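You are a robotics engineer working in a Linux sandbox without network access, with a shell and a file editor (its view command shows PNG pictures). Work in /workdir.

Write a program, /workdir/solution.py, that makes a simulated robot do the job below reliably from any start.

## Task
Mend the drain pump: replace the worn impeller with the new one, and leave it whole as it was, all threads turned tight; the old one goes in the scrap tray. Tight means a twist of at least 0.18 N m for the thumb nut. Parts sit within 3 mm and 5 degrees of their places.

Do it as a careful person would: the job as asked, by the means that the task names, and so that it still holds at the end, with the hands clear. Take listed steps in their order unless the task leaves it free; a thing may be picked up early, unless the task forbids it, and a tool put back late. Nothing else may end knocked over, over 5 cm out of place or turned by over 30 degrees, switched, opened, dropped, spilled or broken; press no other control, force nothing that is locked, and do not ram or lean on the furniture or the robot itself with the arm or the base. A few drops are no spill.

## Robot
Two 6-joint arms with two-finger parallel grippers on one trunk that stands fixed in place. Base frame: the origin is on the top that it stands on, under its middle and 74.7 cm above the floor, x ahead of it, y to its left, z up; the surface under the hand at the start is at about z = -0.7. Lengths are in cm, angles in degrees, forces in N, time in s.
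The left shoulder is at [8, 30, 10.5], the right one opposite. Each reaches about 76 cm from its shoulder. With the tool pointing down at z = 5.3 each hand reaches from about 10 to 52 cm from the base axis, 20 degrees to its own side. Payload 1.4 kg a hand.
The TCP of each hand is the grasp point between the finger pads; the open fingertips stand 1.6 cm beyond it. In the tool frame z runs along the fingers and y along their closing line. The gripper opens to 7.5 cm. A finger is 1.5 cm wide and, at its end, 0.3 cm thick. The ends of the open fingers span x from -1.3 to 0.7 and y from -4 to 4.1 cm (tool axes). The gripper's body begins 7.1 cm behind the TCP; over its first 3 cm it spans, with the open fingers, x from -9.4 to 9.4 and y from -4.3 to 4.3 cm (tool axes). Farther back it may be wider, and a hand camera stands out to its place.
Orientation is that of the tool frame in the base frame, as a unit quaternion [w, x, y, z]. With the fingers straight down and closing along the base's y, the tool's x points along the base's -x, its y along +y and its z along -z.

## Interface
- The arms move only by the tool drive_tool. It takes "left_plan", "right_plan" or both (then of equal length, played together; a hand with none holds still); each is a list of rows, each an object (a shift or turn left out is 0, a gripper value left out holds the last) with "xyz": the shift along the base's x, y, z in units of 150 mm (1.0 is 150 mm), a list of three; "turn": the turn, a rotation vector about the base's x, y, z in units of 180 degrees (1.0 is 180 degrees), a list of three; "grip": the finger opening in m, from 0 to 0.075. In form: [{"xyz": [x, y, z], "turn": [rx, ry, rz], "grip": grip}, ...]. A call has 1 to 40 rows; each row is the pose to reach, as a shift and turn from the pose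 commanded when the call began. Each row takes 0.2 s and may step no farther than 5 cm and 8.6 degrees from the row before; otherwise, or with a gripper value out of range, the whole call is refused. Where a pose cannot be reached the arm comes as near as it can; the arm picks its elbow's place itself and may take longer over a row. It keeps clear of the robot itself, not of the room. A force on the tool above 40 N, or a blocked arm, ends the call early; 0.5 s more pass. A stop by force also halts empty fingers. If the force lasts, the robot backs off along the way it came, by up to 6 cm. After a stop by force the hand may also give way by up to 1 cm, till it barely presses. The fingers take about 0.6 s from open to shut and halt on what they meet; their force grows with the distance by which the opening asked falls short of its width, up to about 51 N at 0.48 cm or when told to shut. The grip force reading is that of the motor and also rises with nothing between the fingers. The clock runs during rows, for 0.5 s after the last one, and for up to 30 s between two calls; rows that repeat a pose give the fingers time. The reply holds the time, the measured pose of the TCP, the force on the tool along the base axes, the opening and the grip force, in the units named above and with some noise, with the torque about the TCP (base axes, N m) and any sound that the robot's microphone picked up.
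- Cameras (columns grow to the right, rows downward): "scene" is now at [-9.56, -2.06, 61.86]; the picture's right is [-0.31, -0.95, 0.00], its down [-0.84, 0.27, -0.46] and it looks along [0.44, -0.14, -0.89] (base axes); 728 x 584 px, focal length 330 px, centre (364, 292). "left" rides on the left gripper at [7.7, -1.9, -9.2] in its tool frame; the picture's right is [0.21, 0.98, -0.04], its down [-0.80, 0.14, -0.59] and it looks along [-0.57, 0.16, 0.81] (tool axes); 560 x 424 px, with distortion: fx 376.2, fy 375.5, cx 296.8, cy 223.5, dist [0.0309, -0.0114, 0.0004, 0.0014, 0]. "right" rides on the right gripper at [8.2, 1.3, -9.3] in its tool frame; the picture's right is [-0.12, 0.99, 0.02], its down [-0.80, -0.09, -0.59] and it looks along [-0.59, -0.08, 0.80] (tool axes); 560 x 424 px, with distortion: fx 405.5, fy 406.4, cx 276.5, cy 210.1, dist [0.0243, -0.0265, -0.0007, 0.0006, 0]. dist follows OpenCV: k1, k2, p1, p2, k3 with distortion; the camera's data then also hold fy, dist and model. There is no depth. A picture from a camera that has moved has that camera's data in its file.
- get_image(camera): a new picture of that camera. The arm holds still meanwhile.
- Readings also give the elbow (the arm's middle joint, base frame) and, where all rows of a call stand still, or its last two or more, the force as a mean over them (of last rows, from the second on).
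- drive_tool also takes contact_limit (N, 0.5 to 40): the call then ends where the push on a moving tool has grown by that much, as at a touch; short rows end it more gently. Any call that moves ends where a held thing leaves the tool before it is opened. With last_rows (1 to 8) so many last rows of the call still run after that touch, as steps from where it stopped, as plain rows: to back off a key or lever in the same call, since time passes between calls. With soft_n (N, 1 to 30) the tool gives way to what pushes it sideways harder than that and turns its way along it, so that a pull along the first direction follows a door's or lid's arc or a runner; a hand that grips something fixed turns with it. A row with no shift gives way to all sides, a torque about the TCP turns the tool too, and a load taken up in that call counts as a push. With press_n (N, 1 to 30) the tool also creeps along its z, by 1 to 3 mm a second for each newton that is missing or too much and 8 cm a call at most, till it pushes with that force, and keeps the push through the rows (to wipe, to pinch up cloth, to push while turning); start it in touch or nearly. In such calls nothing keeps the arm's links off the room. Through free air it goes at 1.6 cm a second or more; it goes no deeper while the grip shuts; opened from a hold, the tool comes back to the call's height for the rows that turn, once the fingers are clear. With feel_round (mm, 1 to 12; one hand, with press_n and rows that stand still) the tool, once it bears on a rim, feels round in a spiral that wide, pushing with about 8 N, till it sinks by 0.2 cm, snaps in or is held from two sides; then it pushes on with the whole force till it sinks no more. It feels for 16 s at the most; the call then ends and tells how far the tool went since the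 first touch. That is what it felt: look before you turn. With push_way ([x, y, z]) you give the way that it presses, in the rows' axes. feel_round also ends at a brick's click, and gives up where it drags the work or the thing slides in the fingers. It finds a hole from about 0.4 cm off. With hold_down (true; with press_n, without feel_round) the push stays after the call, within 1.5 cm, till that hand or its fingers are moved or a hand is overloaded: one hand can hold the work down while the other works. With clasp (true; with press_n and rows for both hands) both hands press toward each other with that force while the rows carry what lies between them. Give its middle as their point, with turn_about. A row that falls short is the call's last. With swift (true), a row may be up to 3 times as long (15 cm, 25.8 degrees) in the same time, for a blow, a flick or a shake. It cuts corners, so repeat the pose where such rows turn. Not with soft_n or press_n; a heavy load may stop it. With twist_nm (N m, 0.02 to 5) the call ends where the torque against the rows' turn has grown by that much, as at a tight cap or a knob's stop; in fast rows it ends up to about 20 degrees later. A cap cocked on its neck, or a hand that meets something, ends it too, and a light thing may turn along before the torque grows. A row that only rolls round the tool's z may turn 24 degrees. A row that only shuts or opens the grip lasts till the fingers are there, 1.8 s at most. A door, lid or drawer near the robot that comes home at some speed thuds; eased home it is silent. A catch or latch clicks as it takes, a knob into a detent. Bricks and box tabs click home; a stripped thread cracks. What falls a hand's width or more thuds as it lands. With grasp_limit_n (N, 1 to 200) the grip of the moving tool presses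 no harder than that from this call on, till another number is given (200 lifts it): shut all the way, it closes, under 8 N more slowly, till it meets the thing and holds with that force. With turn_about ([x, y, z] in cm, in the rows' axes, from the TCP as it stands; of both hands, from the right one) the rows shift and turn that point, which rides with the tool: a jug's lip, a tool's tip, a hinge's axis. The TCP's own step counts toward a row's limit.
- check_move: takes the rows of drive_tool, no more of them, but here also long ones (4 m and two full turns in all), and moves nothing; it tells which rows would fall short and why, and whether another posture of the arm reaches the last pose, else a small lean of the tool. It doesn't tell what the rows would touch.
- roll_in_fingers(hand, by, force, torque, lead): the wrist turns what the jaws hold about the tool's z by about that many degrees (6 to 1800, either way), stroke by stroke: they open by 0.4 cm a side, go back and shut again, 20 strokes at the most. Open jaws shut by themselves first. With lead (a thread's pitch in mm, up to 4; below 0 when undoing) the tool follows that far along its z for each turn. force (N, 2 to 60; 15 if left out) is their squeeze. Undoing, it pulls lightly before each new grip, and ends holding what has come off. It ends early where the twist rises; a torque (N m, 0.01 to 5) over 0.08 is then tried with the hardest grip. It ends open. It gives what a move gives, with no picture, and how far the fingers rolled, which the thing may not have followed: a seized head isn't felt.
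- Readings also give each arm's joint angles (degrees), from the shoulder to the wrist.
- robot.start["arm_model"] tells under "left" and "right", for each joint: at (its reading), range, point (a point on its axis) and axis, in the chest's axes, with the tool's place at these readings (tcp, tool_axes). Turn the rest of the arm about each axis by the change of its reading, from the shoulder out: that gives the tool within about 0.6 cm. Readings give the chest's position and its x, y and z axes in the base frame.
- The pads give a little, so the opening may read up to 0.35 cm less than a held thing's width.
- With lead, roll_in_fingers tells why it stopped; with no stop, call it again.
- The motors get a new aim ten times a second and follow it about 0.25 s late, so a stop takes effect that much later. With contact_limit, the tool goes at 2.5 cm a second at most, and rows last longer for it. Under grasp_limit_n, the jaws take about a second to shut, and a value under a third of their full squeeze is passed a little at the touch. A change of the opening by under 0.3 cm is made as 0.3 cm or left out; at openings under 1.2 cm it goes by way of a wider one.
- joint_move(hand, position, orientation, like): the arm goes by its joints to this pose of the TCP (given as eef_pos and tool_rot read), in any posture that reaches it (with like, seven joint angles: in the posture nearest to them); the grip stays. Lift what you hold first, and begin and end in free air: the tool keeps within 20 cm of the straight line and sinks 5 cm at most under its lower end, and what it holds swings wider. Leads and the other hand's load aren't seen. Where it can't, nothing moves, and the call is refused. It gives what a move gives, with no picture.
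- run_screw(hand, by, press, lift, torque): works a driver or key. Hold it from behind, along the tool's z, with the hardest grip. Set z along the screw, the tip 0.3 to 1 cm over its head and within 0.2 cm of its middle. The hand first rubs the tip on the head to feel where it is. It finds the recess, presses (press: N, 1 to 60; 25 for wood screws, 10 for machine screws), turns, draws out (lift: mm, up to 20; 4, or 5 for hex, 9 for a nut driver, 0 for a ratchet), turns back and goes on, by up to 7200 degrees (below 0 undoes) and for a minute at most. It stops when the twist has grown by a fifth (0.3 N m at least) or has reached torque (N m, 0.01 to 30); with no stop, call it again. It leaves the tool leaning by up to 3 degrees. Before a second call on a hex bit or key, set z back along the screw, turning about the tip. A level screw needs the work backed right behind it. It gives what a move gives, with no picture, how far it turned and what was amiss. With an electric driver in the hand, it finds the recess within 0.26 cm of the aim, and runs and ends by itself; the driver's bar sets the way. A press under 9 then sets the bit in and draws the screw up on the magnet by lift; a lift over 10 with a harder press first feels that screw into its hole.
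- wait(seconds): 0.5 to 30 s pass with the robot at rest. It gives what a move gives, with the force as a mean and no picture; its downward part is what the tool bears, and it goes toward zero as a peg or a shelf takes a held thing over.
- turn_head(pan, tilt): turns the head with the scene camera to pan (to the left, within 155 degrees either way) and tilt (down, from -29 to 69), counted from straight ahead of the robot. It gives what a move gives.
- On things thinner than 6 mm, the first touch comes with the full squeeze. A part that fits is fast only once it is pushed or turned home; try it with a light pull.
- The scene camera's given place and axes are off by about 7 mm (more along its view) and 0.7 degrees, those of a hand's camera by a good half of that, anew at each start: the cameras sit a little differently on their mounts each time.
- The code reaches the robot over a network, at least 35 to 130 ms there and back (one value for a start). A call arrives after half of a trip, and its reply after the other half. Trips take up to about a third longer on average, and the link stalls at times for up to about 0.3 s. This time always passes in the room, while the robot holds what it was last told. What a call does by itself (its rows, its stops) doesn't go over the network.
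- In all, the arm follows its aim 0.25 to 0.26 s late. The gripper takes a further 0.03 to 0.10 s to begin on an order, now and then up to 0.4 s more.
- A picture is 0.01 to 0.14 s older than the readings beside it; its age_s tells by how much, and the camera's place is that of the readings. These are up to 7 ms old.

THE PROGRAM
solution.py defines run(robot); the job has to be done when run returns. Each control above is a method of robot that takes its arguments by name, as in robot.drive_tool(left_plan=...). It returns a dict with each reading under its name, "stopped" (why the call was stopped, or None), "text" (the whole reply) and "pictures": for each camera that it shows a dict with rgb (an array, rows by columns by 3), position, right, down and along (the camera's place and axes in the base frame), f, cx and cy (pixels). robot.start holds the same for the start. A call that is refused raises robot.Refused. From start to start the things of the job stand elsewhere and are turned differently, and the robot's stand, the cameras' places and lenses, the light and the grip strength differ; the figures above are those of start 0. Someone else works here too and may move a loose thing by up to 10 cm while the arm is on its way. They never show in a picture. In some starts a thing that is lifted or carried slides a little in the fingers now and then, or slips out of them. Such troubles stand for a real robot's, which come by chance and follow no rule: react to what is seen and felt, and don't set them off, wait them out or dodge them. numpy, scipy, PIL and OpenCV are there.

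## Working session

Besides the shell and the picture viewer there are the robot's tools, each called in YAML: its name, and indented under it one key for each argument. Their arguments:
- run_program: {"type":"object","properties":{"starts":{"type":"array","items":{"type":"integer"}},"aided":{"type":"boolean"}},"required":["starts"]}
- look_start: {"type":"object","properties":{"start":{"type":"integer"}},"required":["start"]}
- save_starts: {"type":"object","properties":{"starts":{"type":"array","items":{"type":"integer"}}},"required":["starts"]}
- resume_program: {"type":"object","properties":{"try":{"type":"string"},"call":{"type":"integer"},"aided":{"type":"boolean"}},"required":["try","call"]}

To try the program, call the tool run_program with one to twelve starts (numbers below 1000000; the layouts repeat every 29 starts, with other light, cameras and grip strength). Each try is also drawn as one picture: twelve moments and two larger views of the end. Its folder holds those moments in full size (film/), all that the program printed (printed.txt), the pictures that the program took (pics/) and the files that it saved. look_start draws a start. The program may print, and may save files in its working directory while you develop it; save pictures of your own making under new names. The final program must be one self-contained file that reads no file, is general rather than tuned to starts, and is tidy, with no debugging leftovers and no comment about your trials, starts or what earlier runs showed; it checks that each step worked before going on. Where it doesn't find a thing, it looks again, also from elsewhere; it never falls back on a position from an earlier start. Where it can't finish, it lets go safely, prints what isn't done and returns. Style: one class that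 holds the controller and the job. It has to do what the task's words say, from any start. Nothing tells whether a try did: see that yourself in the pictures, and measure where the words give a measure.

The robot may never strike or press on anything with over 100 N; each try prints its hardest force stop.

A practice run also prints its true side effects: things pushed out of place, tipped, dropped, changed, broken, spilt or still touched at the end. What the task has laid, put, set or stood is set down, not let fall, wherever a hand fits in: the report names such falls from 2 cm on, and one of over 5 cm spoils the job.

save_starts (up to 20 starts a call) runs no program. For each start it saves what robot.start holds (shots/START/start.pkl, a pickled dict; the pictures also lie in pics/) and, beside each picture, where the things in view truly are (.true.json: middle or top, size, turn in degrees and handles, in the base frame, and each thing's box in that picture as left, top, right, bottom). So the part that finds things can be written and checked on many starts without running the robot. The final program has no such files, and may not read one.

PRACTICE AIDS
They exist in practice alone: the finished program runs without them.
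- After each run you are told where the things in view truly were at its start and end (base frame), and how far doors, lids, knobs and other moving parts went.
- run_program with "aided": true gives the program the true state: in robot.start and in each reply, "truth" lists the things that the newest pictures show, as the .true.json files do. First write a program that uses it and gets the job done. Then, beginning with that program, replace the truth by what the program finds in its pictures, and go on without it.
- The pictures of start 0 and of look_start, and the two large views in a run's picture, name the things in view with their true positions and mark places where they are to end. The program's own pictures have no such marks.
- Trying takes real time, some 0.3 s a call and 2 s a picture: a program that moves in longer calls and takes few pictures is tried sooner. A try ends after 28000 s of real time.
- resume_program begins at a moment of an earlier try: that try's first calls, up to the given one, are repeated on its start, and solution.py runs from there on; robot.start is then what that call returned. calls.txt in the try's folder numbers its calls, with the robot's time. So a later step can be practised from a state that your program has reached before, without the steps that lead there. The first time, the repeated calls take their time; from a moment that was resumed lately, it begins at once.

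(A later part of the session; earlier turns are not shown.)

```bash
cd /workdir && sed -n 1,480p src/c_job.py
```

```text
# ---------------------------------------------------------------- the job

# For each kind of part: its colour; its width between the fingers and the height of the
# fingertips over its foot; in how many steps of a full turn it fits; and the heights over its
# seat at which it first meets the pump and from which it is free of it.
KINDS = {
    "thumb nut": dict(colour="blue", width=2.45, tips=0.6, fold=24, entry=1.57, free=2.6),
    "clamp bar": dict(colour="grey", width=4.14, tips=0.4, fold=1, entry=2.92, free=3.8),
    "housing": dict(colour="grey", width=2.9, tips=4, fold=1, entry=1.2, free=4.5),
    "shaft clip": dict(colour="red", width=1.48, tips=0.3, fold=24, entry=0.73, free=3.5),
    "worn impeller": dict(colour="brown", width=1.52, tips=1.75, fold=4, entry=3.11, free=4),
    "new impeller": dict(colour="white", width=1.52, tips=1.75, fold=4, entry=3.11, free=4),
}
PITCH = 0.1
THREAD = 0.65
TIGHT = 0.18
GOOD_MATCH = 0.5


class PumpRepair:
    """The controller and the job. A step that fails raises RuntimeError."""

    def __init__(self, robot):
        self.robot, self.reading = robot, robot.start
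        self.random = np.random.default_rng(0)
        self.arms = [Record(side=side, errors=ARM_ERRORS[0], anchor=base_error(ARM_ERRORS[0]), match=0)
                     for side in BASES]
        for self.arm in self.arms:
            self.arm.command = self.read_pose(self.arm)
            picture = robot.start["pictures"][self.arm.side]
            self.arm.mount = self.arm.stated_mount = inv(self.arm.command) @ camera_pose(picture)
            self.fit_fingers(make_view(picture, camera_pose(picture)))
        self.table = Record(name="table", solids=[TABLE], pose=up(-0.5), margin=0)
        self.trunk = Record(name="trunk", solids=sized("trunk"), pose=SAME, margin=0.2)
        self.feet = Record(name="foot plates", solids=sized("foot plates"), pose=SAME, margin=0.2)
        self.leaflet = Record(name="leaflet", pose=None, margin=0.6)
        self.tray = Record(name="scrap tray", solids=sized("scrap tray"), pose=None, margin=0.5,
                           colour="yellow", fold=2, where="table")
        self.pump = Record(name="pump", pose=None, margin=0)
        self.plate = Record(name="base plate", solids=sized("base plate"), pose=None, margin=0)
        seats = [("thumb nut", (STUD, 0, 7.6)), ("thumb nut", (-STUD, 0, 7.6)),
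                 ("clamp bar", (0, 0, 7.09)), ("housing", (0, 0, 3.93)), ("shaft clip", (0, 0, 6.59)),
                 ("worn impeller", (0, 0, 4.12)), ("new impeller", (0, 0, 4.12))]
        self.parts = [Record(name=name, seat=np.array(seat), pose=None, where="pump", margin=0,
                             **KINDS[name]) for name, seat in seats]
        *self.nuts, self.bar, self.housing, self.clip, self.worn, self.new = self.parts
        self.new.where = "table"
        self.walls = Record(name="walls", solids=[], pose=SAME, margin=0)
        self.held, self.strangers, self.wood = None, [], {}
        self.cells = np.stack(np.meshgrid(np.arange(-12, 56, 0.5), np.arange(-70, 70, 0.5),
                                          indexing="ij"), -1)
        self.bare = np.zeros(self.cells.shape[:2], bool)
        self.set_scale(1.0)

    # ------------------------------------------------------------ what is where

    def set_scale(self, scale):
        self.scale = scale
        for thing in (self.pump, *self.parts):
            thing.solids = sized(thing.name, scale)
        if self.pump.pose is not None:
            self.set_pump(self.pump.pose)

    def set_pump(self, pose):
        self.pump.pose = self.plate.pose = pose
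        for part in self.assembly()[2:]:
            part.pose = self.seat(part)

    def seat(self, part):
        return self.pump.pose @ shift(part.seat * self.scale)

    def assembly(self):
        return [self.pump, self.plate] + [part for part in self.parts if part.where == "pump"]

    def miss(self, thing):
        """Forget the pose of a thing that isn't where it was, but for the search."""
        thing.pose, thing.last_seen = None, thing.pose

    def things(self, *but):
        """The things of the job that stand at a known place."""
        return [thing for thing in (self.leaflet, self.tray, self.pump, self.plate, *self.parts)
                if thing.pose is not None and all(thing is not other for other in (self.held, *but))]

    def obstacles(self, *but):
        """All that the working arm has to keep clear of, apart from the table."""
        idle = self.body(self.arms[self.arm is self.arms[0]])
        return [*self.things(*but), self.trunk, self.feet, self.walls, *self.strangers,
                lumps(idle[idle[:, 3] > 0.7])]

    def body(self, arm):
        """Balls that fill an arm and its hand as they stand."""
        joints = joint_angles(arm.side, self.read_pose(arm)) + arm.errors[:6]
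        links = arm.anchor @ link_poses(arm.side, joints)
        hand = carry_balls(links[-1], hand_balls(self.reading[arm.side + "_finger_gap"]))
        return np.vstack([arm_balls(links), hand])

    def on_table(self, spots):
        return np.concatenate([spots, 0 * spots[..., :1] + self.table.pose[2, 3]], -1)

    # ------------------------------------------------------------ moving an arm

    def call(self, control, **arguments):
        try:
            reply = getattr(self.robot, control)(**arguments)
        except self.robot.Refused as refusal:
            raise RuntimeError(f"{control} was refused: {refusal}") from refusal
        if "left_eef_pos" in reply:
            self.reading = reply
        return reply

    def read(self, name):
        return self.reading[f"{self.arm.side}_{name}"]

    def read_pose(self, arm):
        pose = shift(self.reading[arm.side + "_eef_pos"])
        pose[:3, :3] = Rotation.from_quat(np.roll(self.reading[arm.side + "_tool_rot"], -1)).as_matrix()
        return pose

    def true(self, pose):
        """Where the tool truly is when it reads this pose."""
        arm = self.arm
        return arm.anchor @ tool_pose(arm.side, joint_angles(arm.side, pose) + arm.errors[:6])

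    def tool(self):
        return self.true(self.read_pose(self.arm))

    def aim(self):
        return self.true(self.arm.command)

    def joints(self, poses):
        """The joint readings at which the tool truly has these poses."""
        return joint_angles(self.arm.side, inv(self.arm.anchor) @ poses) - self.arm.errors[:6]

    def in_reach(self, poses, spare=3 * DEG):
        joints = self.joints(poses)
        return ((joints > JOINT_RANGES[0] + spare) & (joints < JOINT_RANGES[1] - spare)).all(-1)

    def leaned(self, poses):
        """The poses, with the fingers swung outward just as far as it takes to reach them."""
        poses = np.array(poses)
        outward = (place(poses) - BASES[self.arm.side]) * (1, 1, 0)
        axis = np.cross(outward / norm(outward, axis=-1, keepdims=True), Z)
        for _ in range(12):
            swing = turn(axis * 3 * DEG * ~self.in_reach(poses)[..., None])
            poses = shift(place(poses)) @ swing @ shift(-place(poses)) @ poses
        return poses

    def room(self, poses, gap, things, load=None):
        """How clear arm, hand and load stay of the things at each pose; -inf out of reach."""
        room = np.full(poses.shape[:-2], -np.inf)
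        fine = self.in_reach(poses, 2 * DEG)
        if fine.any():
            balls = hand_balls(gap)
            if load:
                balls = np.vstack([balls, carry_balls(load.hold, part_balls(load))])
            hand = carry_balls(poses[fine], balls)
            limbs = arm_balls(link_poses(self.arm.side, self.joints(poses[fine])))
            wrist, upper = hand[:, :11, None], limbs[:, None, :6]
            apart = norm((wrist - upper)[..., :3], axis=-1) - wrist[..., 3] - upper[..., 3]
            room[fine] = np.minimum(clearance(np.concatenate([hand, limbs[:, 6:]], 1), things),
                                    3 * apart.min((1, 2)) + 0.5)
        return room

    def drive(self, poses, gap=None, **options):
        """Take the tool through the poses, a row for each; tells why it stopped early, if so."""
        arm, stopped = self.arm, None
        joints = self.joints(np.array(poses))
        if np.isnan(joints).any():
            raise RuntimeError("a pose is out of the arm's reach")
        targets = tool_pose(arm.side, joints)
        for first in range(0, len(targets), 40):
            rows, last = [], np.zeros(3)
            for target in targets[first:first + 40]:
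                twist = rotation(target @ inv(arm.command))
                if norm(twist - last) > np.pi:
                    twist *= 1 - 2 * np.pi / norm(twist)
                last = twist
                rows.append({"xyz": ((place(target) - place(arm.command)) / 15).round(7).tolist(),
                             "turn": (twist / np.pi).round(7).tolist()})
            if gap is not None:
                rows[0]["grip"] = min(gap, 7.5) / 100
            stopped = self.call("drive_tool", **{arm.side + "_plan": rows}, **options)["stopped"]
            arm.command = self.read_pose(arm) if stopped else target
            if stopped:
                break
        if self.held and self.read("finger_force") < 15:
            self.call("wait", seconds=1.5)
        if self.held and self.read("finger_gap") < 0.6:
            part, self.held = self.held, None
            part.pose, part.where = self.tool() @ part.hold, "table"
            self.miss(part)
            raise RuntimeError(f"the {part.name} slipped out of the fingers")
        if stopped and "twist_nm" not in options:
            raise RuntimeError(stopped)
        return stopped

    def glide(self, goal, step=1.0):
        self.drive(line(self.aim(), goal, step))

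    def grip(self, gap):
        self.drive([self.aim()], gap)

    def rise(self, height, step=0.7):
        self.drive(self.leaned(line(self.aim(), up(height) @ self.aim(), step)))

    def settle(self, goal, within=0.12, point=(0, 0, 0)):
        """Correct for the joints' friction till this point of the tool is at its goal."""
        for _ in range(4):
            tool = self.tool()
            here, there = carry(tool, [point])[0], carry(goal, [point])[0]
            twist = rotation(goal @ inv(tool))
            twist *= abs(twist) > np.array([0.7, 0.7, 8 * within]) * DEG
            if norm((there - here) * (1, 1, 0.4)) < within and not twist.any():
                return
            aim = shift(there - here) @ turn(twist, here) @ self.aim()
            if norm(place(aim) - place(goal)) > 0.9:
                return
            self.glide(aim, 0.7)

    def find_way(self, goal, gap, margin):
        """Rows of a low way to a pose that keeps clear of everything known, or None."""
        side, start = self.arm.side, self.aim()
        things, ends = [self.table, *self.obstacles()], np.array([start, goal])
        inward = (BASES[side] - place(ends)) * (1, 1, 0)
        inward -= 22 * inward / norm(inward, axis=1, keepdims=True)
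        best = Record(spare=[-np.inf], stops=None, path=None)
        ways = [(0, 0), *product((0, 0.5, 1), (7, 11, 14, 17, 19, 21))]
        for attempt in range(200):
            if attempt < len(ways):
                pull, height = ways[attempt]
                lifted = self.leaned(shift(pull * inward) @ up(np.maximum(height - ends[:, 2, 3], 0)) @ ends)
                stops = self.joints(np.array([start, *lifted, goal]))
            elif best.path is not None:
                stops = best.stops.copy()
                stops[1:3] += (self.random.normal(size=(2, 6)) * self.random.random((2, 1))
                               * (12, 12, 10, 12, 8, 50) * DEG)
            if np.isnan(stops).any():
                continue
            path = self.true(tool_pose(side, joint_path(side, stops)))
            room = self.room(path, gap, things, self.held)
            gone = np.r_[0, np.cumsum(norm(np.diff(place(path), axis=0), axis=1))]
            wanted = np.minimum(room[0] + 0.2 * gone, room[-1] + 0.2 * (gone[-1] - gone))
            wanted = np.clip(wanted - 0.3, -3, margin)
            spare = [(room - least)[2:].min(initial=0) for least in (wanted - 0.6 * abs(wanted), wanted)]
            if spare > best.spare:
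                best = Record(spare=spare, stops=stops, path=path)
            if not any(spare):
                break
        self.note("travel", attempt, best.spare[-1])  #D
        return best.path[::-2][::-1] if best.spare[0] > -0.15 else None

    def travel(self, goal, gap=None, margin=1.5):
        """Go to a pose round all that is in the way."""
        self.arm.anchor = base_error(self.arm.errors)
        way = self.find_way(goal, max(gap or 0, self.read("finger_gap")), margin)
        if way is None:
            raise RuntimeError("there is no clear way for the arm")
        self.drive(way, gap)
        if "short by" not in self.reading["text"]:
            command, reading = self.arm.command, self.read_pose(self.arm)
            self.arm.command = (shift(0.3 * (place(reading) - place(command)))
                                @ turn(0.3 * rotation(reading @ inv(command)), place(command)) @ command)

    def stand_clear(self):
        """Shift the hand sideways if it stands close to the leaflet."""
        if self.room(self.aim()[None], 7.5, [self.leaflet])[0] < 3:
            ways = carry(spin(Z, np.arange(0, 360, 15) * DEG), np.outer(range(1, 7), X))
            poses = self.leaned(shift(ways) @ self.aim())
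            self.drive(poses[self.room(poses, 7.5, self.obstacles()).sum(1).argmax()])

    def park(self, inward=0):
        """Draw the hand up and back, swung by this angle toward the other arm."""
        base = BASES[self.arm.side]
        self.travel(self.leaned(shift(base) @ spin(Z, -inward * np.sign(base[1]))
                                @ shift((19, 0, 19)) @ DOWN))

    def touch_down(self, limit):
        """Lower the hand in small steps till something bears it."""
        for _ in range(int(limit / 0.35) + 1):
            before = self.tool()[2, 3]
            self.rise(-0.35)
            if before - self.tool()[2, 3] < 0.12:
                return
        raise RuntimeError("nothing bears the part where it should rest")

    # ------------------------------------------------------------ seeing

    def finger_mask(self, view, tool, gap):
        layer = np.zeros_like(view.mask)
        for sign, (low, high) in product(SIGNS, ((-1.3, 2), (-5, -0.4))):
            outer = FINGER[(FINGER[:, 2] > low) & (FINGER[:, 2] < high)]
            if high < 0:
                outer = np.vstack([outer, (0.6, 2.6, -7), (-9, 2.6, -6)])
            points = (np.vstack([outer, outer * (1, 0, 1)]) + gap / 2 * Y) * (1, sign, 1)
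            fill_hull(layer, project(view, carry(tool, points)))
        return grown(layer, 3)

    def look(self):
        """A picture from the working hand."""
        picture = self.call("get_image", camera=self.arm.side)["pictures"][self.arm.side]
        view = make_view(picture, self.tool() @ self.arm.mount)
        view.camera, view.mask = self.arm.side, self.finger_mask(view, self.tool(), self.read("finger_gap"))
        if self.held:
            self.held.pose = self.tool() @ self.held.hold
        return view

    def overview(self):
        """A picture from the head."""
        picture = self.call("get_image", camera="scene")["pictures"]["scene"]
        view = make_view(picture, camera_pose(picture))
        view.camera, view.mask = "scene", silhouette(view, [self.trunk])
        for *centre, radius in np.vstack([self.body(arm) for arm in self.arms]):
            cv2.circle(view.mask, project(view, [centre])[0].astype(int).tolist(),
                       int((radius + 1) * pixels_per_cm(view, centre)), 1, -1)
        edges = carry_edges(inv(view.pose), visible_edges(view, [self.feet]))
        motion, match = align(view, edges, view.pose, [0.5, 0.5, 1] + [0.5 * DEG] * 3, 10,
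                              dark_inside=True)
        if match > GOOD_MATCH:
            view.pose = inv(motion) @ view.pose
        self.note("overview", match, len(edges))  #D
        return view

    def fit_fingers(self, view):
        """Correct the camera's place on the hand by the outline of the fingers."""
        arm, edges = self.arm, finger_edges(self.read("finger_gap"))
        arm.view = Record(**{**vars(view), "pose": SAME})
        edges = carry_edges(inv(arm.stated_mount), edges)
        for reach in (25, 12):
            motion, match = align(arm.view, edges, SAME, [0.35] * 3 + [0.3 * DEG] * 3, reach,
                                  dark_inside=True)
            if match > arm.match:
                arm.match, arm.mount = match, arm.stated_mount @ inv(motion)
            self.note("fingers", arm.side, match, place(arm.stated_mount @ inv(motion)), rotation(motion) / DEG)  #D

    def fit(self, view, things, frame, spread, tries=1):
        """The motion that takes the things to where the view shows them, and its match."""
        others = [thing for thing in (*self.things(self.leaflet), self.held)
                  if thing and all(thing is not own for own in things)]
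        edges = carry_edges(inv(frame), visible_edges(view, things, others))
        reach = np.clip(max(spread[:3]) * pixels_per_cm(view, place(frame)), 2, 10)
        best = (SAME, -1)
        for attempt in range(tries):
            guess = self.random.normal(size=6) * spread * (attempt > 1)
            found = align(view, edges, frame, spread, min(reach, 3) if attempt == 1 else reach, guess)
            best = max(best, found, key=lambda fit: fit[1])
            if best[1] > 0.66 and attempt:
                break
        moved = [Record(solids=thing.solids, pose=best[0] @ thing.pose) for thing in things]
        frame = best[0] @ frame
        edges = carry_edges(inv(frame), visible_edges(view, moved, others))
        motion, match = align(view, edges, frame, spread, 2)
        self.trace(view, things, motion @ best[0], others, match, len(edges))  #D
        return motion @ best[0], match

    def fit_pump(self, view, spread, tries):
        frame = self.pump.pose @ up(6)
        return self.fit(view, self.assembly(), frame, spread * np.repeat((1, 2.5 * DEG), 3), tries)

    def take_bearings(self, view):
        """Tie the arm's place to the pump as the view shows it."""
        motion, match = self.fit_pump(view, 0.15, 4)
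        if match > GOOD_MATCH:
            self.arm.anchor = inv(motion) @ self.arm.anchor
            view.pose = inv(motion) @ view.pose
        return match > GOOD_MATCH

    def check_hold(self, view):
        """Measure how the held part sits in the fingers; it may have slid in them."""
        part, tool = self.held, self.tool()
        part.pose = tool @ part.hold
        sight_line = tool @ spin(Y, -35 * DEG)
        twist = (0.5 if part is self.bar else 3) * DEG
        firm = self.fit(view, [part], sight_line, np.array([0.2, 0.03, 0.02, 0.01, 0.02, twist]), 2)
        slid = self.fit(view, [part], sight_line, np.array([0.4, 0.03, 0.4, 0.02, 0.1, twist]), 15)
        motion, match = slid if slid[1] > firm[1] + 0.08 else firm
        if match > GOOD_MATCH:
            part.pose = motion @ part.pose
            part.hold = inv(tool) @ part.pose
        self.note("hold", part.name, firm[1], slid[1], place(part.hold), part.hold[:2, 2] / DEG, _cmp(part.name, part.pose, part.solids))  #D
        return match > GOOD_MATCH

    def colours(self, view):
        """The view's colour layers, by the colour that the top has in it."""
        spots = self.cells[self.bare] if self.bare.any() else self.cells[44:84, 60:220]
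        pixels = project(view, self.on_table(spots)).reshape(-1, 2)
        pixels = pixels[lookup(view.mask | silhouette(view, self.things()), pixels, 1) == 0]
        if len(pixels) > 150 or view.camera not in self.wood:
            tones = view.image[pixels[:, 1].astype(int), pixels[:, 0].astype(int)]
            self.wood[view.camera] = np.log(np.median(tones if len(tones) else view.image[0], 0) + 8)
        return colours(view, self.wood[view.camera])

    def shows(self, view, thing, match):
        """Whether a fit is to be believed; one of a small part also has to have its colour."""
        inside = silhouette(view, [thing]) > view.mask
        tint = self.colours(view)[thing.colour][inside].sum() / (inside.sum() + 1)
        return match > GOOD_MATCH and (tint > 0.4 or thing.colour not in ("red", "blue"))

    def find_pump(self, view):
        """Find the pump in a head picture by its two blue nuts."""
        layer = self.colours(view)["blue"] & (silhouette(view, [self.leaflet]) == 0)
        spots = [(area, unproject(view, centre, self.table.pose[2, 3] + PLATE + 9))
                 for area, centre, _ in patches(layer)]
        spots = [spot for area, spot in spots if 1.5 < area / pixels_per_cm(view, spot) ** 2 < 10]
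        best = (0.4, None, 1.0)
        for pair, sign in product(combinations(spots, 2), SIGNS):
            way = sign * (pair[0] - pair[1])
            if 0.85 < norm(way) / (2 * STUD) < 1.15:
                self.set_scale(norm(way) / (2 * STUD))
                self.set_pump(shift(np.mean(pair, 0) - 9 * Z) @ spin(Z, np.arctan2(way[1], way[0])))
                motion, match = self.fit_pump(view, 0.5, 5)
                if match > best[0]:
                    best = (match, self.pump.pose, self.scale)
        if best[1] is None:
            for thing in self.assembly():
                thing.pose = None
            return False
        self.set_scale(best[2])
        self.set_pump(best[1])
        return True

    def map_bench(self, view):
        """Find the rim of the bench; there may be a wall wherever it isn't the robot's side."""
        self.walls.pose = shift(self.on_table(self.pump.pose[:2, 3])) @ spin(Z, heading(self.pump.pose))
        mask = view.mask | grown(silhouette(view, [self.leaflet, self.feet]), 3)
        self.rim = xs, ys = find_rim(Record(**{**vars(view), "mask": mask}), self.walls.pose)
        self.walls.solids = [box(*span, (-50, 99)) for span in (
            (xs, (ys[1], 200)), ((-200, xs[0]), (-99, 99)), ((xs[1], 200), (-99, 99)))]

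    def inside_rim(self, points):
        """How far inside the bench's rim the points are."""
        local, (low, high) = carry(inv(self.walls.pose), points)[..., :2], np.transpose(self.rim)
        return np.minimum(local - low, high - local).min(-1)

    def map_table(self, view):
        """Note where a head picture shows the bare top, and where things that aren't the job's."""
        wood = cv2.medianBlur(self.colours(view)["wood"].astype(np.uint8), 5)
        known = silhouette(view, [*self.things(), self.feet] + [self.held] * bool(self.held))
        covered = grown(view.mask | known, 2)
        pixels = project(view, self.on_table(self.cells))
        self.bare = np.where(lookup(covered, pixels, 1), self.bare, lookup(wood, pixels) > 0)
        self.strangers = [stranger for stranger in self.strangers
                          if not lookup(wood > covered, project(view, [place(stranger.pose)]))]
        for area, centre, patch in patches(grown(grown(wood | covered, 6) == 0, 6)):
            spot = unproject(view, centre, self.table.pose[2, 3] + 2)
            radius = np.sqrt(area / np.pi) / pixels_per_cm(view, spot)
            if 2 < radius < 6 and wood[grown(patch, 6) > patch].mean() > 0.4:
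                self.strangers = [other for other in self.strangers if norm(place(other.pose) - spot) > 2]
                self.strangers.append(Record(solids=[drum(radius, (-2, 4))], pose=shift(spot), margin=0))

    def seek(self, view, thing):
        """Search a whole picture for a loose thing; sets its pose if it is there."""
        known = silhouette(view, self.things(thing, self.tray) + [self.held] * bool(self.held))
        robot = [self.trunk, self.feet, *(lumps(self.body(arm)[:11]) for arm in self.arms)]
        open_view = (view.mask | known | silhouette(view, robot)) == 0
        guesses = []
        for area, centre, patch in patches(self.colours(view)[thing.colour] & open_view):
            spot = unproject(view, centre, self.table.pose[2, 3] + 0.6)
            pose = shift(self.on_table(spot[:2]))
            whole = silhouette(view, [Record(solids=thing.solids, pose=pose)]).sum()
            if not 0.3 * whole < area < 2.5 * whole or self.inside_rim([spot]) < 1:
                continue
            for yaw in np.arange(0, 360 / thing.fold, 15) * DEG:
                guess = Record(solids=thing.solids, pose=pose @ spin(Z, yaw))
                for _ in range(3):
                    shape = silhouette(view, [guess])
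                    moments = cv2.moments(shape & open_view)
                    if moments["m00"]:
                        middle = np.array([moments["m10"], moments["m01"]]) / moments["m00"]
                        guess.pose = shift(spot - unproject(view, middle, spot[2])) @ guess.pose
                guesses.append(((shape & patch).sum() / (shape | patch).sum(), guess.pose))
        best = (1.1, None)
        for overlap, thing.pose in sorted(guesses, key=lambda entry: -entry[0])[:8]:
            pose, match = self.fit_lying(view, thing)
            self.note("  seek", thing.name, view.camera, overlap, match, place(pose))  #D
            if overlap + match > best[0] and min(overlap, match) > 0.45:
                best = (overlap + match, pose)
        thing.pose = best[1]
        return thing.pose is not None

    def fit_lying(self, view, thing):
```

```bash
cd /workdir && sed -n '481,$p' src/c_job.py
```

```text
        """The pose in which the view shows a thing that lies flat near its known place."""
        foot = shift(self.on_table(thing.pose[:2, 3])) @ up(TRAY_FLOOR * (thing.where == "tray"))
        thing.pose = foot @ spin(Z, heading(thing.pose))
        doubt = 1 if self.arm is self.main or view.camera == "scene" else 7
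        spread = np.array([0.5, 0.5, 0.1 * doubt, 0.3 * DEG * doubt, 0.3 * DEG * doubt, 6 * DEG])
        motion, match = self.fit(view, [thing], foot, spread, 6)
        return motion @ thing.pose, match

    def inspect(self, spot):
        """Bring the hand camera to where it has a clear view of a spot, if there is such a place."""
        gap = self.read("finger_gap") if self.held else 7.5
        points = spot + 2.5 * np.array([0 * X, X, -X, Y, -Y])
        ways = spin(Z, self.random.uniform(0, 2 * np.pi, 600)) @ spin(Y, self.random.uniform(-0.5, 0.3, 600))
        poses = shift(spot) @ ways @ shift(self.random.uniform((-22, 0, 7), (0, 0, 20), (600, 3))) @ DOWN
        poses = poses[self.room(poses, gap, [self.table, *self.obstacles()], self.held) > 2.5]
        clear = [1 - hidden(points, place(pose @ self.arm.mount), self.obstacles()).mean() for pose in poses]
        worth = self.sight(poses, points, gap) * clear - 0.01 * norm(place(poses) - spot, axis=1)
        for pose in poses[np.argsort(-worth)[:3]]:
            if self.find_way(pose, gap, 4) is not None:
                return self.travel(pose, None if self.held else gap, 4)

    def find(self, thing):
        """Look for a loose thing wherever the top isn't seen bare, first where its colour shows."""
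        spots = self.on_table(self.cells)
        hope = -0.2 * norm(spots - place(thing.last_seen), axis=2)
        unseen, tinted = self.inside_rim(spots) > 1, False
        for _ in range(12):
            views = self.look(), self.overview()
            if any(self.seek(view, thing) for view in views):
                self.note("found", thing.name, _cmp(thing.name, thing.pose, thing.solids))  #D
                return self.map_table(views[1])
            for view in views:
                layers, pixels = self.colours(view), project(view, spots)
                known = grown(silhouette(view, self.things()), 2)
                unseen &= lookup(layers["wood"] > (known | view.mask), pixels) == 0
                tinted |= lookup(layers[thing.colour] > (known | view.mask), pixels) > 0
            space = cv2.distanceTransform(unseen.astype(np.uint8), cv2.DIST_L2, 3)
            worth = np.minimum(space, 3) + 5 * cv2.blur(1.0 * (tinted & unseen), (3, 3)) + hope
            spot = spots.reshape(-1, 3)[np.where(unseen, worth, -np.inf).argmax()]
            self.note("inspect", thing.name, spot)  #D
            unseen &= norm(spots - spot, axis=2) > 5
            self.inspect(spot + 2 * Z)
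        raise RuntimeError(f"the {thing.name} is not to be seen")

    # ------------------------------------------------------------ getting ready

    def survey(self):
        """Find the things of the job and calibrate the nearer arm on the pump."""
        views = [self.overview()]
        self.leaflet.pose, size = find_leaflet(views[0], self.table.pose[2, 3])
        self.leaflet.solids = sized("leaflet", size)
        self.arm = self.arms[int(self.reading["head pan, tilt"][0] < 0)]
        swings = [45, 85, 0]
        while not self.find_pump(views[-1]):
            if not swings:
                raise RuntimeError("the pump is not to be seen")
            self.stand_clear()
            self.rise(19 - self.tool()[2, 3])
            self.park(swings.pop(0) * DEG)
            views.append(self.overview())
        self.map_bench(views[-1])
        self.arm = self.main = min(self.arms, key=lambda arm: norm(place(self.pump.pose) - BASES[arm.side]))
        self.stand_clear()
        self.calibrate()
        views.append(self.overview())
        missing = [thing for thing in (self.tray, self.new)
                   if not any(self.seek(view, thing) for view in views[::-1])]
        for view in views:
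            self.map_table(view)
        for thing in missing:
            thing.last_seen = self.pump.pose
            self.find(thing)

    def use(self, arm):
        """Go on with this arm."""
        if arm is not self.arm:
            self.park()
            self.arm = arm

    def sight(self, poses, points, gap):
        """The share of the points that the hand camera would see from each pose."""
        view = Record(**{**vars(self.arm.view), "pose": self.arm.mount})
        pixels = project(view, carry(inv(poses), points))
        return (lookup(self.finger_mask(view, SAME, gap), pixels, 1) == 0).mean(-1)

    def landmarks(self):
        return np.vstack([carry(thing.pose, part_balls(thing)[:, :3]) for thing in self.assembly()])

    def calibrate(self):
        """Look at the pump from several sides; solve for the arm's errors and the pump's place."""
        arm, rough, visited, sightings = self.arm, self.pump.pose, [], []
        while len(sightings) < 7:
            margin = 2.5 if len(sightings) < 3 else 2
            poses = self.leaned([shift(place(self.pump.pose)) @ spin(Z, yaw * DEG)
                                 @ shift((-back, 0, height)) @ spin(Y, -lean * DEG) @ DOWN
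                                 for yaw in range(0, 360, 15) for back, height, lean in
                                 ((0, 15.5, 0), (4, 15.5, 0), (8, 15, 10), (12, 13, 20), (12, 7, 10))])
            seen = self.sight(poses, self.landmarks(), 7.5)
            seen *= self.room(poses, 7.5, self.obstacles()) > margin
            if len(visited) > 20 or not seen.any():
                raise RuntimeError("the hand camera can't make out the pump")
            poses, seen = poses[seen > 0.7 * seen.max()], seen[seen > 0.7 * seen.max()]
            joints = self.joints(poses) * (1, 1, 1, 1, 1, 0.4)
            if visited:
                worth = seen * norm(joints[:, None] - visited, axis=2).min(1)
            else:
                worth = seen - 0.3 * abs(joints[:, 5]) - tilt(poses @ DOWN)
            visited.append(joints[worth.argmax()])
            if self.find_way(poses[worth.argmax()], 7.5, margin) is None:
                continue
            self.travel(poses[worth.argmax()], 7.5, margin)
            view = self.look()
            self.fit_fingers(view)
            view.pose = self.tool() @ arm.mount
            motion, match = self.fit_pump(view, 1.2 / (1 + 0.6 * len(sightings)), 50)
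            if match > GOOD_MATCH:
                view.pose, view.joints = inv(motion) @ view.pose, joint_angles(arm.side, self.read_pose(arm))
                view.scale, view.pump = self.measure_scale(view), inv(view.pose) @ self.pump.pose
                sightings.append(view)
                self.set_scale(np.median([view.scale for view in sightings]))
                self.solve_arm(sightings, rough)

    def measure_scale(self, view):
        """The size of the pump at which it seems just as far off as its plate, which is of one size."""
        for _ in range(3):
            spread, frame = np.repeat((0.4, 0.1 * DEG), 3), self.pump.pose
            plate, pump = (norm(place(inv(view.pose) @ self.fit(view, things, frame, spread, 4)[0] @ frame))
                           for things in ([self.plate], [self.pump, *self.assembly()[2:]]))
            self.set_scale(self.scale * plate / pump)
            view.pose = inv(self.fit_pump(view, 0.4, 5)[0]) @ view.pose
        return self.scale

    def solve_arm(self, views, rough):
        """Fit the arm's errors and the pump's pose to the views and to the head's rough pose."""
        arm = self.arm
        for view in views:
            view.pose = self.pump.pose @ inv(view.pump)
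            view.pump = inv(view.pose) @ self.fit_pump(view, 0.3, 2)[0] @ self.pump.pose
        joints, seen = np.array([view.joints for view in views]), np.array([view.pump for view in views])
        usual = np.r_[ARM_ERRORS[0], place(rough), heading(rough)]
        spread = np.r_[ARM_ERRORS[1], 0.25, 0.25, 0.3, 0.7 * DEG]

        def pump(state):
            return shift(state[11:14]) @ spin(Z, state[14])

        def misfit(state):
            cameras = base_error(state) @ tool_pose(arm.side, joints + state[:6]) @ arm.mount
            error = inv(pump(state) @ up(6)) @ cameras @ seen @ up(6)
            return np.r_[place(error).ravel() / 0.08, rotation(error).ravel() / (0.25 * DEG),
                         (state - usual) / spread]

        state = least_squares(misfit, usual, loss="soft_l1", f_scale=2, x_scale=spread).x
        self.note("solve", state[:6] / DEG, state[6:9], state[9:11] / DEG, round(self.scale, 4), "rms", misfit(state)[:-15].reshape(2, -1).std(1))  #D
        arm.errors, arm.anchor = state[:11], base_error(state)
        self.set_pump(pump(state))
        self.table.pose = up(state[13] - PLATE)

    # ------------------------------------------------------------ taking a part

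    def rate(self, poses, part):
        """How good the hand's poses at a part are: clear of all else, and easy on the wrist."""
        gap, near = self.opening(part), [thing for thing in self.assembly() if thing is not part]
        close = self.room(poses, gap, near)
        far = np.minimum(self.room(poses, gap, self.obstacles(part, *near)),
                         self.room(self.leaned(up(part.free) @ poses), gap, self.obstacles(part, *near)))
        worth = 3 * np.minimum(close, 0.5) + np.minimum(far, 2.5) - 0.4 * abs(self.joints(poses)[:, 5])
        return np.where(np.minimum(close, far) > -0.3, worth, -np.inf)

    def rate_at_pump(self, poses, part):
        """Like rate, but the camera should also see the pump, and a nut needs room to turn."""
        worth = self.rate(poses, part) + 3 * self.sight(up(2) @ poses, self.landmarks(), part.width)
        if part.name == "thumb nut":
            worth -= 20 * norm(poses[:, None, :3, 0] - self.stroke(part)[:, :3, 0], axis=2).min(1)
        return worth

    def choose(self, options, worth, part):
        if np.isinf(worth.max()):
            raise RuntimeError(f"there is no room for the hand at the {part.name}")
        return options[worth.argmax()]

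    def opening(self, part):
        return part.width * self.scale + 1.5

    def grasps(self, part):
        """The tool's poses in the frame of a part at which the fingers can take it."""
        angles = np.arange(0, 360, 180 if part is self.bar else 15) * DEG
        return spin(Z, angles) @ shift((-0.15, 0, part.tips * self.scale + FINGERTIP)) @ DOWN

    def reach_into_pump(self, part):
        """Bring the open fingers round a part that sits on the pump."""
        grasps = self.grasps(part)
        grasp = self.choose(grasps, self.rate_at_pump(part.pose @ grasps, part), part)
        self.travel(self.leaned(up(part.free) @ part.pose @ grasp), self.opening(part))
        if not self.take_bearings(self.look()):
            raise RuntimeError(f"the pump doesn't look as it should at the {part.name}")
        self.glide(part.pose @ grasp)
        self.settle(part.pose @ grasp)
        self.take_bearings(self.look())

    def reach_for(self, part):
        """Bring the open fingers round a part that lies loose, following it if it is moved."""
        grasps, gap = self.grasps(part), self.opening(part)
        later = self.rate_at_pump(self.seat(part) @ grasps, part) if part.fold == 1 else 0
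        for _ in range(6):
            if part.pose is None:
                self.find(part)
            grasp = self.choose(grasps, self.rate(part.pose @ grasps, part) + later, part)
            yaw = heading(part.pose)
            self.travel(self.leaned(up(4) @ part.pose @ grasp), gap)
            if self.follow(part) > 1:
                continue
            if part is not self.bar:
                grasp = spin(Z, yaw - heading(part.pose)) @ grasp
            self.glide(up(1.8) @ part.pose @ grasp)
            self.glide(part.pose @ grasp)
            self.settle(part.pose @ grasp)
            if self.follow(part) < 0.3:
                return
            self.rise(4)
        raise RuntimeError(f"the {part.name} is not where it was seen")

    def follow(self, thing):
        """Look at a loose thing from the hand; tells how far it is from where it was thought."""
        view, before, fits = self.look(), thing.pose, []
        for yaw in range(0, 90, 15) if thing.fold == 4 else [0]:
            thing.pose = before @ spin(Z, yaw * DEG)
            fits.append(self.fit_lying(view, thing))
        thing.last_seen = before
        thing.pose, match = max(fits, key=lambda fit: fit[1])
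        self.note("follow", thing.name, match, place(thing.pose) - place(before), _cmp(thing.name, thing.pose, thing.solids))  #D
        if self.shows(view, thing, match) or self.seek(view, thing):
            return norm(place(thing.pose) - place(before))
        return np.inf

    def close_on(self, part):
        self.grip(0)
        if abs(self.read("finger_gap") - part.width * self.scale) > 0.4:
            self.grip(self.opening(part))
            raise RuntimeError(f"the fingers didn't close on the {part.name}")

    def take(self, part):
        """Take a part into the hand, off the pump or from where it lies, and lift it clear."""
        if part.where == "pump":
            self.reach_into_pump(part)
            if part.name == "thumb nut":
                self.unscrew(part)
        else:
            self.reach_for(part)
        part.hold = inv(self.tool()) @ part.pose
        self.close_on(part)
        part.hold = shift(-Y * carry(part.hold, [part.tips * Z])[0]) @ part.hold
        if part is self.bar:
            part.hold = spin(Z, -np.arctan(part.hold[1, 0] / part.hold[0, 0])) @ part.hold
        self.held, part.where = part, "hand"
        self.rise(part.free, 0.4)
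        self.check_hold(self.look())

    # ------------------------------------------------------------ the nuts

    def stroke(self, nut):
        """The hand's poses, counter-clockwise, over the widest turn that it can give a nut."""
        angles = np.arange(0, 720, 4) * DEG
        poses = self.seat(nut) @ spin(Z, angles) @ self.grasps(nut)[0]
        free = self.room(poses, self.opening(nut) - 0.5, self.things(nut, self.leaflet)) > 0
        free &= self.room(poses, 0, self.obstacles(*self.assembly())) > 0.7
        free &= self.in_reach(poses, 5 * DEG)
        runs = np.flatnonzero(np.diff(np.r_[0, free, 0])).reshape(-1, 2)
        first, last = max(runs, key=np.ptp, default=(0, 0))
        if last - first < 8:
            raise RuntimeError("there is no room to turn the thumb nut")
        return poses[first:last]

    def swing(self, poses, gap=None, **options):
        """Run along a stroke from where the hand is to its end."""
        here = np.argmin(norm(rotation(poses @ inv(self.aim())), axis=1))
        return self.drive([self.aim(), *poses[here:][::-5][::-1]], gap, swift=True, **options)

    def unscrew(self, nut):
        """Turn a nut back till a light pull lifts it."""
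        stroke, turns = self.stroke(nut), 0
        self.note("stroke", 4 * len(stroke))  #D
        while turns < 2 * THREAD / PITCH:
            poses = up(min(turns * PITCH, THREAD)) @ stroke
            self.swing(poses[::-1], self.opening(nut) - 0.5)
            self.close_on(nut)
            self.swing(poses)
            turns += (len(stroke) - 1) / 90
            if turns * PITCH > THREAD + 0.02:
                before = self.tool()[2, 3]
                self.rise(0.9, 0.3)
                self.note("pull", turns, self.tool()[2, 3] - before)  #D
                if self.tool()[2, 3] - before > 0.4:
                    nut.pose = self.tool() @ inv(self.grasps(nut)[0])
                    return
                self.rise(-0.9)
        raise RuntimeError("the thumb nut doesn't come off")

    def screw_tight(self, nut):
        """Run a nut down its stud till it resists, then tighten it."""
        stroke, turns, snug = self.stroke(nut), 0, False
        self.held, nut.where = None, "pump"
        while turns < 2 * THREAD / PITCH:
            nut.pose = up(max(THREAD - turns * PITCH, 0)) @ self.seat(nut)
            poses = nut.pose @ inv(self.seat(nut)) @ stroke
            self.swing(poses, self.opening(nut) - 0.5)
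            self.close_on(nut)
            if snug and self.tighten(poses[::-1][:35]):
                return
            snug = self.swing(poses[::-1], twist_nm=0.2) or self.read("wrist_torque")[2] > 0.18
            turns += (len(stroke) - 1) / 90
            self.note("run", turns, bool(snug), self.read("wrist_torque")[2])  #D
        raise RuntimeError("the thumb nut doesn't get tight")

    def tighten(self, poses):
        """Turn a gripped nut on in small steps; tells whether the twist got well over TIGHT."""
        twists = [0]
        for pose in poses:
            self.drive([pose] * 3)
            twists.append(self.read("wrist_torque")[2])
            if np.mean(twists[-2:]) >= 2.2 * TIGHT:
                break
        self.note("tight", twists[-4:], len(twists))  #D
        return np.sort(twists)[-2:].mean() >= 1.8 * TIGHT

    # ------------------------------------------------------------ putting a part

    def free_poses(self, part):
        """Poses of the held part on the bare top that the arm can give it."""
        space = cv2.distanceTransform(self.bare.astype(np.uint8), cv2.DIST_L2, 3) / 2
        spots = self.on_table(self.cells[::3, ::3][space[::3, ::3] > 2])
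        spots = spots[self.inside_rim(spots) > 10]
        poses = (shift(spots)[:, None] @ spin(Z, np.arange(0, 360, 20) * DEG)).reshape(-1, 4, 4)
        poses = poses[self.in_reach(up(5) @ poses @ inv(part.hold), 12 * DEG)]
        outline = carry(poses, part_balls(part)[:, :3])[..., :2]
        return poses[lookup(space, 2 * (outline - self.cells[0, 0])[..., ::-1]).min(1) > 0.7]

    def lay_down(self, part):
        """Set the held part on a free piece of the top, in easy reach of the main arm."""
        self.map_table(self.overview())
        poses = self.random.permutation(self.free_poses(part))[:1500]
        tools = poses @ inv(part.hold)
        room = self.room(tools, self.opening(part), self.obstacles(), part)
        reach = norm(place(poses) - BASES[self.main.side], axis=1)
        worth = (np.minimum(room, 2.5) - 0.04 * norm(place(poses) - place(self.pump.pose), axis=1)
                 - 0.3 * abs(self.joints(tools)[:, 5]) - 0.15 * np.maximum(abs(reach - 28) - 7, 0))
        if self.new.pose is not None and self.new is not part:
            worth += 0.3 * np.minimum(clearance(carry_balls(poses, part_balls(part)), [self.new]), 6)
        if not (room > 0.8).any():
            raise RuntimeError(f"there is no free place for the {part.name}")
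        best = np.where(room > 0.8, worth, -np.inf).argmax()
        self.note("spot", part.name, len(poses), place(poses[best])[:2], room[best], reach[best])  #D
        self.set_down(part, poses[best], "table")

    def scrap(self, part):
        """Set the held part in the scrap tray."""
        for _ in range(5):
            if self.tray.pose is None:
                self.find(self.tray)
            upright = np.array([self.tray.pose @ shift((x, 0, TRAY_FLOOR)) @ spin(Z, yaw * DEG) @ inv(part.hold)
                                for x in (-2, 0, 2) for yaw in range(0, 360, 15)])
            tools = up(-5) @ self.leaned(up(5) @ upright)
            worth = (np.minimum(self.room(tools, self.opening(part), self.obstacles(), part), 2)
                     - 2 * tilt(tools @ DOWN) - 0.3 * np.nan_to_num(abs(self.joints(tools)[:, 5])))
            goal = inv(self.tray.pose) @ tools[worth.argmax()]
            self.travel(up(5) @ self.tray.pose @ goal)
            if self.follow(self.tray) < 1:
                self.set_down(part, self.tray.pose @ goal @ part.hold, "tray")
                return
        raise RuntimeError("the scrap tray is not where it was seen")

    def set_down(self, part, pose, where):
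        self.travel(up(3) @ pose @ inv(part.hold))
        self.check_hold(self.look())
        tool = shift(place(pose) - place(part.pose)) @ self.tool()
        lowest = carry(tool @ part.hold, part_balls(part)[:, :3])[:, 2].min()
        self.glide(up(self.table.pose[2, 3] + TRAY_FLOOR * (where == "tray") + 0.15 - lowest) @ tool)
        self.touch_down(2)
        part.pose = self.tool() @ part.hold
        self.note("down", part.name, place(part.pose), self.table.pose[2, 3])  #D
        self.let_go(part, where)
        if self.follow(part) > 2:
            raise RuntimeError(f"the {part.name} doesn't lie where it was set down")

    def let_go(self, part, where):
        self.held, part.where = None, where
        self.grip(self.opening(part))
        self.rise(part.free)

    def sight_in(self, part):
        """Measure where the held part and the pump are, both in one picture."""
        view = self.look()
        if not (self.check_hold(view) and self.take_bearings(view)):
            raise RuntimeError(f"the {part.name} can't be made out over the pump")

    def line_up(self, part, goal):
        """Hold a part exactly over its seat."""
        for _ in range(3):
            self.glide(goal @ inv(part.hold))
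            self.settle(goal @ inv(part.hold), 0.1, place(part.hold))
            self.sight_in(part)
            error = inv(goal) @ self.tool() @ part.hold
            self.note("line up", part.name, place(error), rotation(error) / DEG)  #D
            if norm(place(error)[:2]) < 0.13 and tilt(error) < 2.5 * DEG:
                return

    def ease_down(self, part, seat, start, end, radius):
        """Lower the held part over its seat, circling; tells the height that it got to."""
        rows = np.arange(1, 300 * radius ** 2 + 4)
        share = rows / len(rows)
        size = radius * np.minimum(np.minimum(0.3 + share, 1), (len(rows) - rows) / 2)
        offsets = np.c_[size * np.cos(rows), size * np.sin(rows), start + (end - start) * share ** 0.7]
        twist = size / STUD * np.sin(rows / 2.3) * (part is self.bar)
        self.drive(seat @ shift(offsets) @ spin(Z, twist) @ inv(part.hold))
        error = inv(seat) @ self.tool() @ part.hold
        self.note("ease", part.name, end, radius, place(error), self.read("ft_force"))  #D
        return error[2, 3]

    def slide_on(self, part, seat, rest):
        """Slide the held part down till it rests; where it catches, line it up anew."""
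        height, radii = part.entry * self.scale, [0.12, 0.2, 0.28, 0.2, 0.35, 0.28, 0.35]
        while radii:
            self.line_up(part, seat @ up(height + 0.3))
            aim, radius = height + 0.15, radii.pop(0)
            while True:
                start, aim = aim, max(aim - 0.8, rest - 0.5)
                height, radius = self.ease_down(part, seat, start, aim, radius), 0.12
                if aim <= rest - 0.5 and height < rest + 0.2:
                    return
                if height > max(aim + 0.35, rest + 0.2):
                    break
        raise RuntimeError(f"the {part.name} doesn't go on")

    def mount(self, part):
        """Fit the held part to its seat on the pump."""
        seats = self.seat(part) @ spin(Z, np.arange(part.fold) * 2 * np.pi / part.fold)
        seat = self.choose(seats, self.rate_at_pump(seats @ inv(part.hold), part), part)
        above = seat @ up(part.free * self.scale + 0.3)
        self.travel(self.leaned(above @ inv(part.hold)))
        self.sight_in(part)
        self.glide(self.leaned(above @ inv(part.hold)))
        self.slide_on(part, seat, {"thumb nut": THREAD, "shaft clip": 0.17}.get(part.name, 0))
        if part is self.clip:
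            self.press_home()
        if part.name == "thumb nut":
            self.screw_tight(part)
        part.pose = self.seat(part)
        self.let_go(part, "pump")
        self.check_seat(part)

    def press_home(self):
        """Press the held clip down, harder and harder, till it snaps on."""
        for steps in range(1, 10):
            self.rise(-0.4, 0.2)
            self.note("press", steps, self.tool()[2, 3], self.read("ft_force"))  #D
            if "snap" in self.reading["text"]:
                return self.rise(0.4 * steps + 0.3)
            if self.read("ft_force")[2] > 32:
                break
        raise RuntimeError("the shaft clip doesn't snap on")

    def check_seat(self, part):
        """See that a part sits in its place on the pump."""
        view = self.look()
        self.take_bearings(view)
        motion, match = self.fit(view, [part], part.pose, np.repeat((0.1, 1.5 * DEG), 3), 3)
        error = inv(part.pose) @ motion @ part.pose
        self.note("seated", part.name, match, place(error), rotation(error) / DEG, _cmp(part.name, part.pose, part.solids))  #D
        if not self.shows(view, part, match) or norm(place(error)) > 0.3:
            part.where = "table"
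            self.miss(part)
            raise RuntimeError(f"the {part.name} doesn't sit in its place")

    # ------------------------------------------------------------ the whole job

    def back_off(self, part):
        """After a mishap, draw the hand clear of the work and empty it."""
        if not self.held:
            self.grip(self.opening(part))
        near_pump = norm((place(self.tool()) - place(self.pump.pose))[:2]) < 8
        floor = (self.seat(part) if near_pump else self.table.pose)[2, 3]
        self.rise(max(floor + (part.free + part.tips + 2) * self.scale - self.aim()[2, 3], 0))
        if self.held:
            self.lay_down(part)

    def move(self, part, put):
        """Take a part and put it in its next place, afresh as often as something goes wrong."""
        for attempt in range(8):
            try:
                if attempt:
                    self.back_off(part)
                self.take(part)
                return put(part)
            except RuntimeError as mishap:
                print(f"Mishap: {mishap}.")
                self.note("MISHAP", mishap, [f.name for f in _tb.extract_tb(mishap.__traceback__)][1:], place(self.tool()))  #D
        raise RuntimeError(f"the {part.name} could not be put in its place")

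    def run(self):
        self.survey()
        covers = [*self.nuts, self.bar, self.housing, self.clip]
        steps = [*((part, self.lay_down) for part in covers), (self.worn, self.scrap),
                 *((part, self.mount) for part in (self.new, *covers[::-1]))]
        for part, put in steps:
            self.note("=== STEP", part.name, put.__name__)  #D
            self.move(part, put)
        self.park()


def run(robot):
    PumpRepair(robot).run()
```

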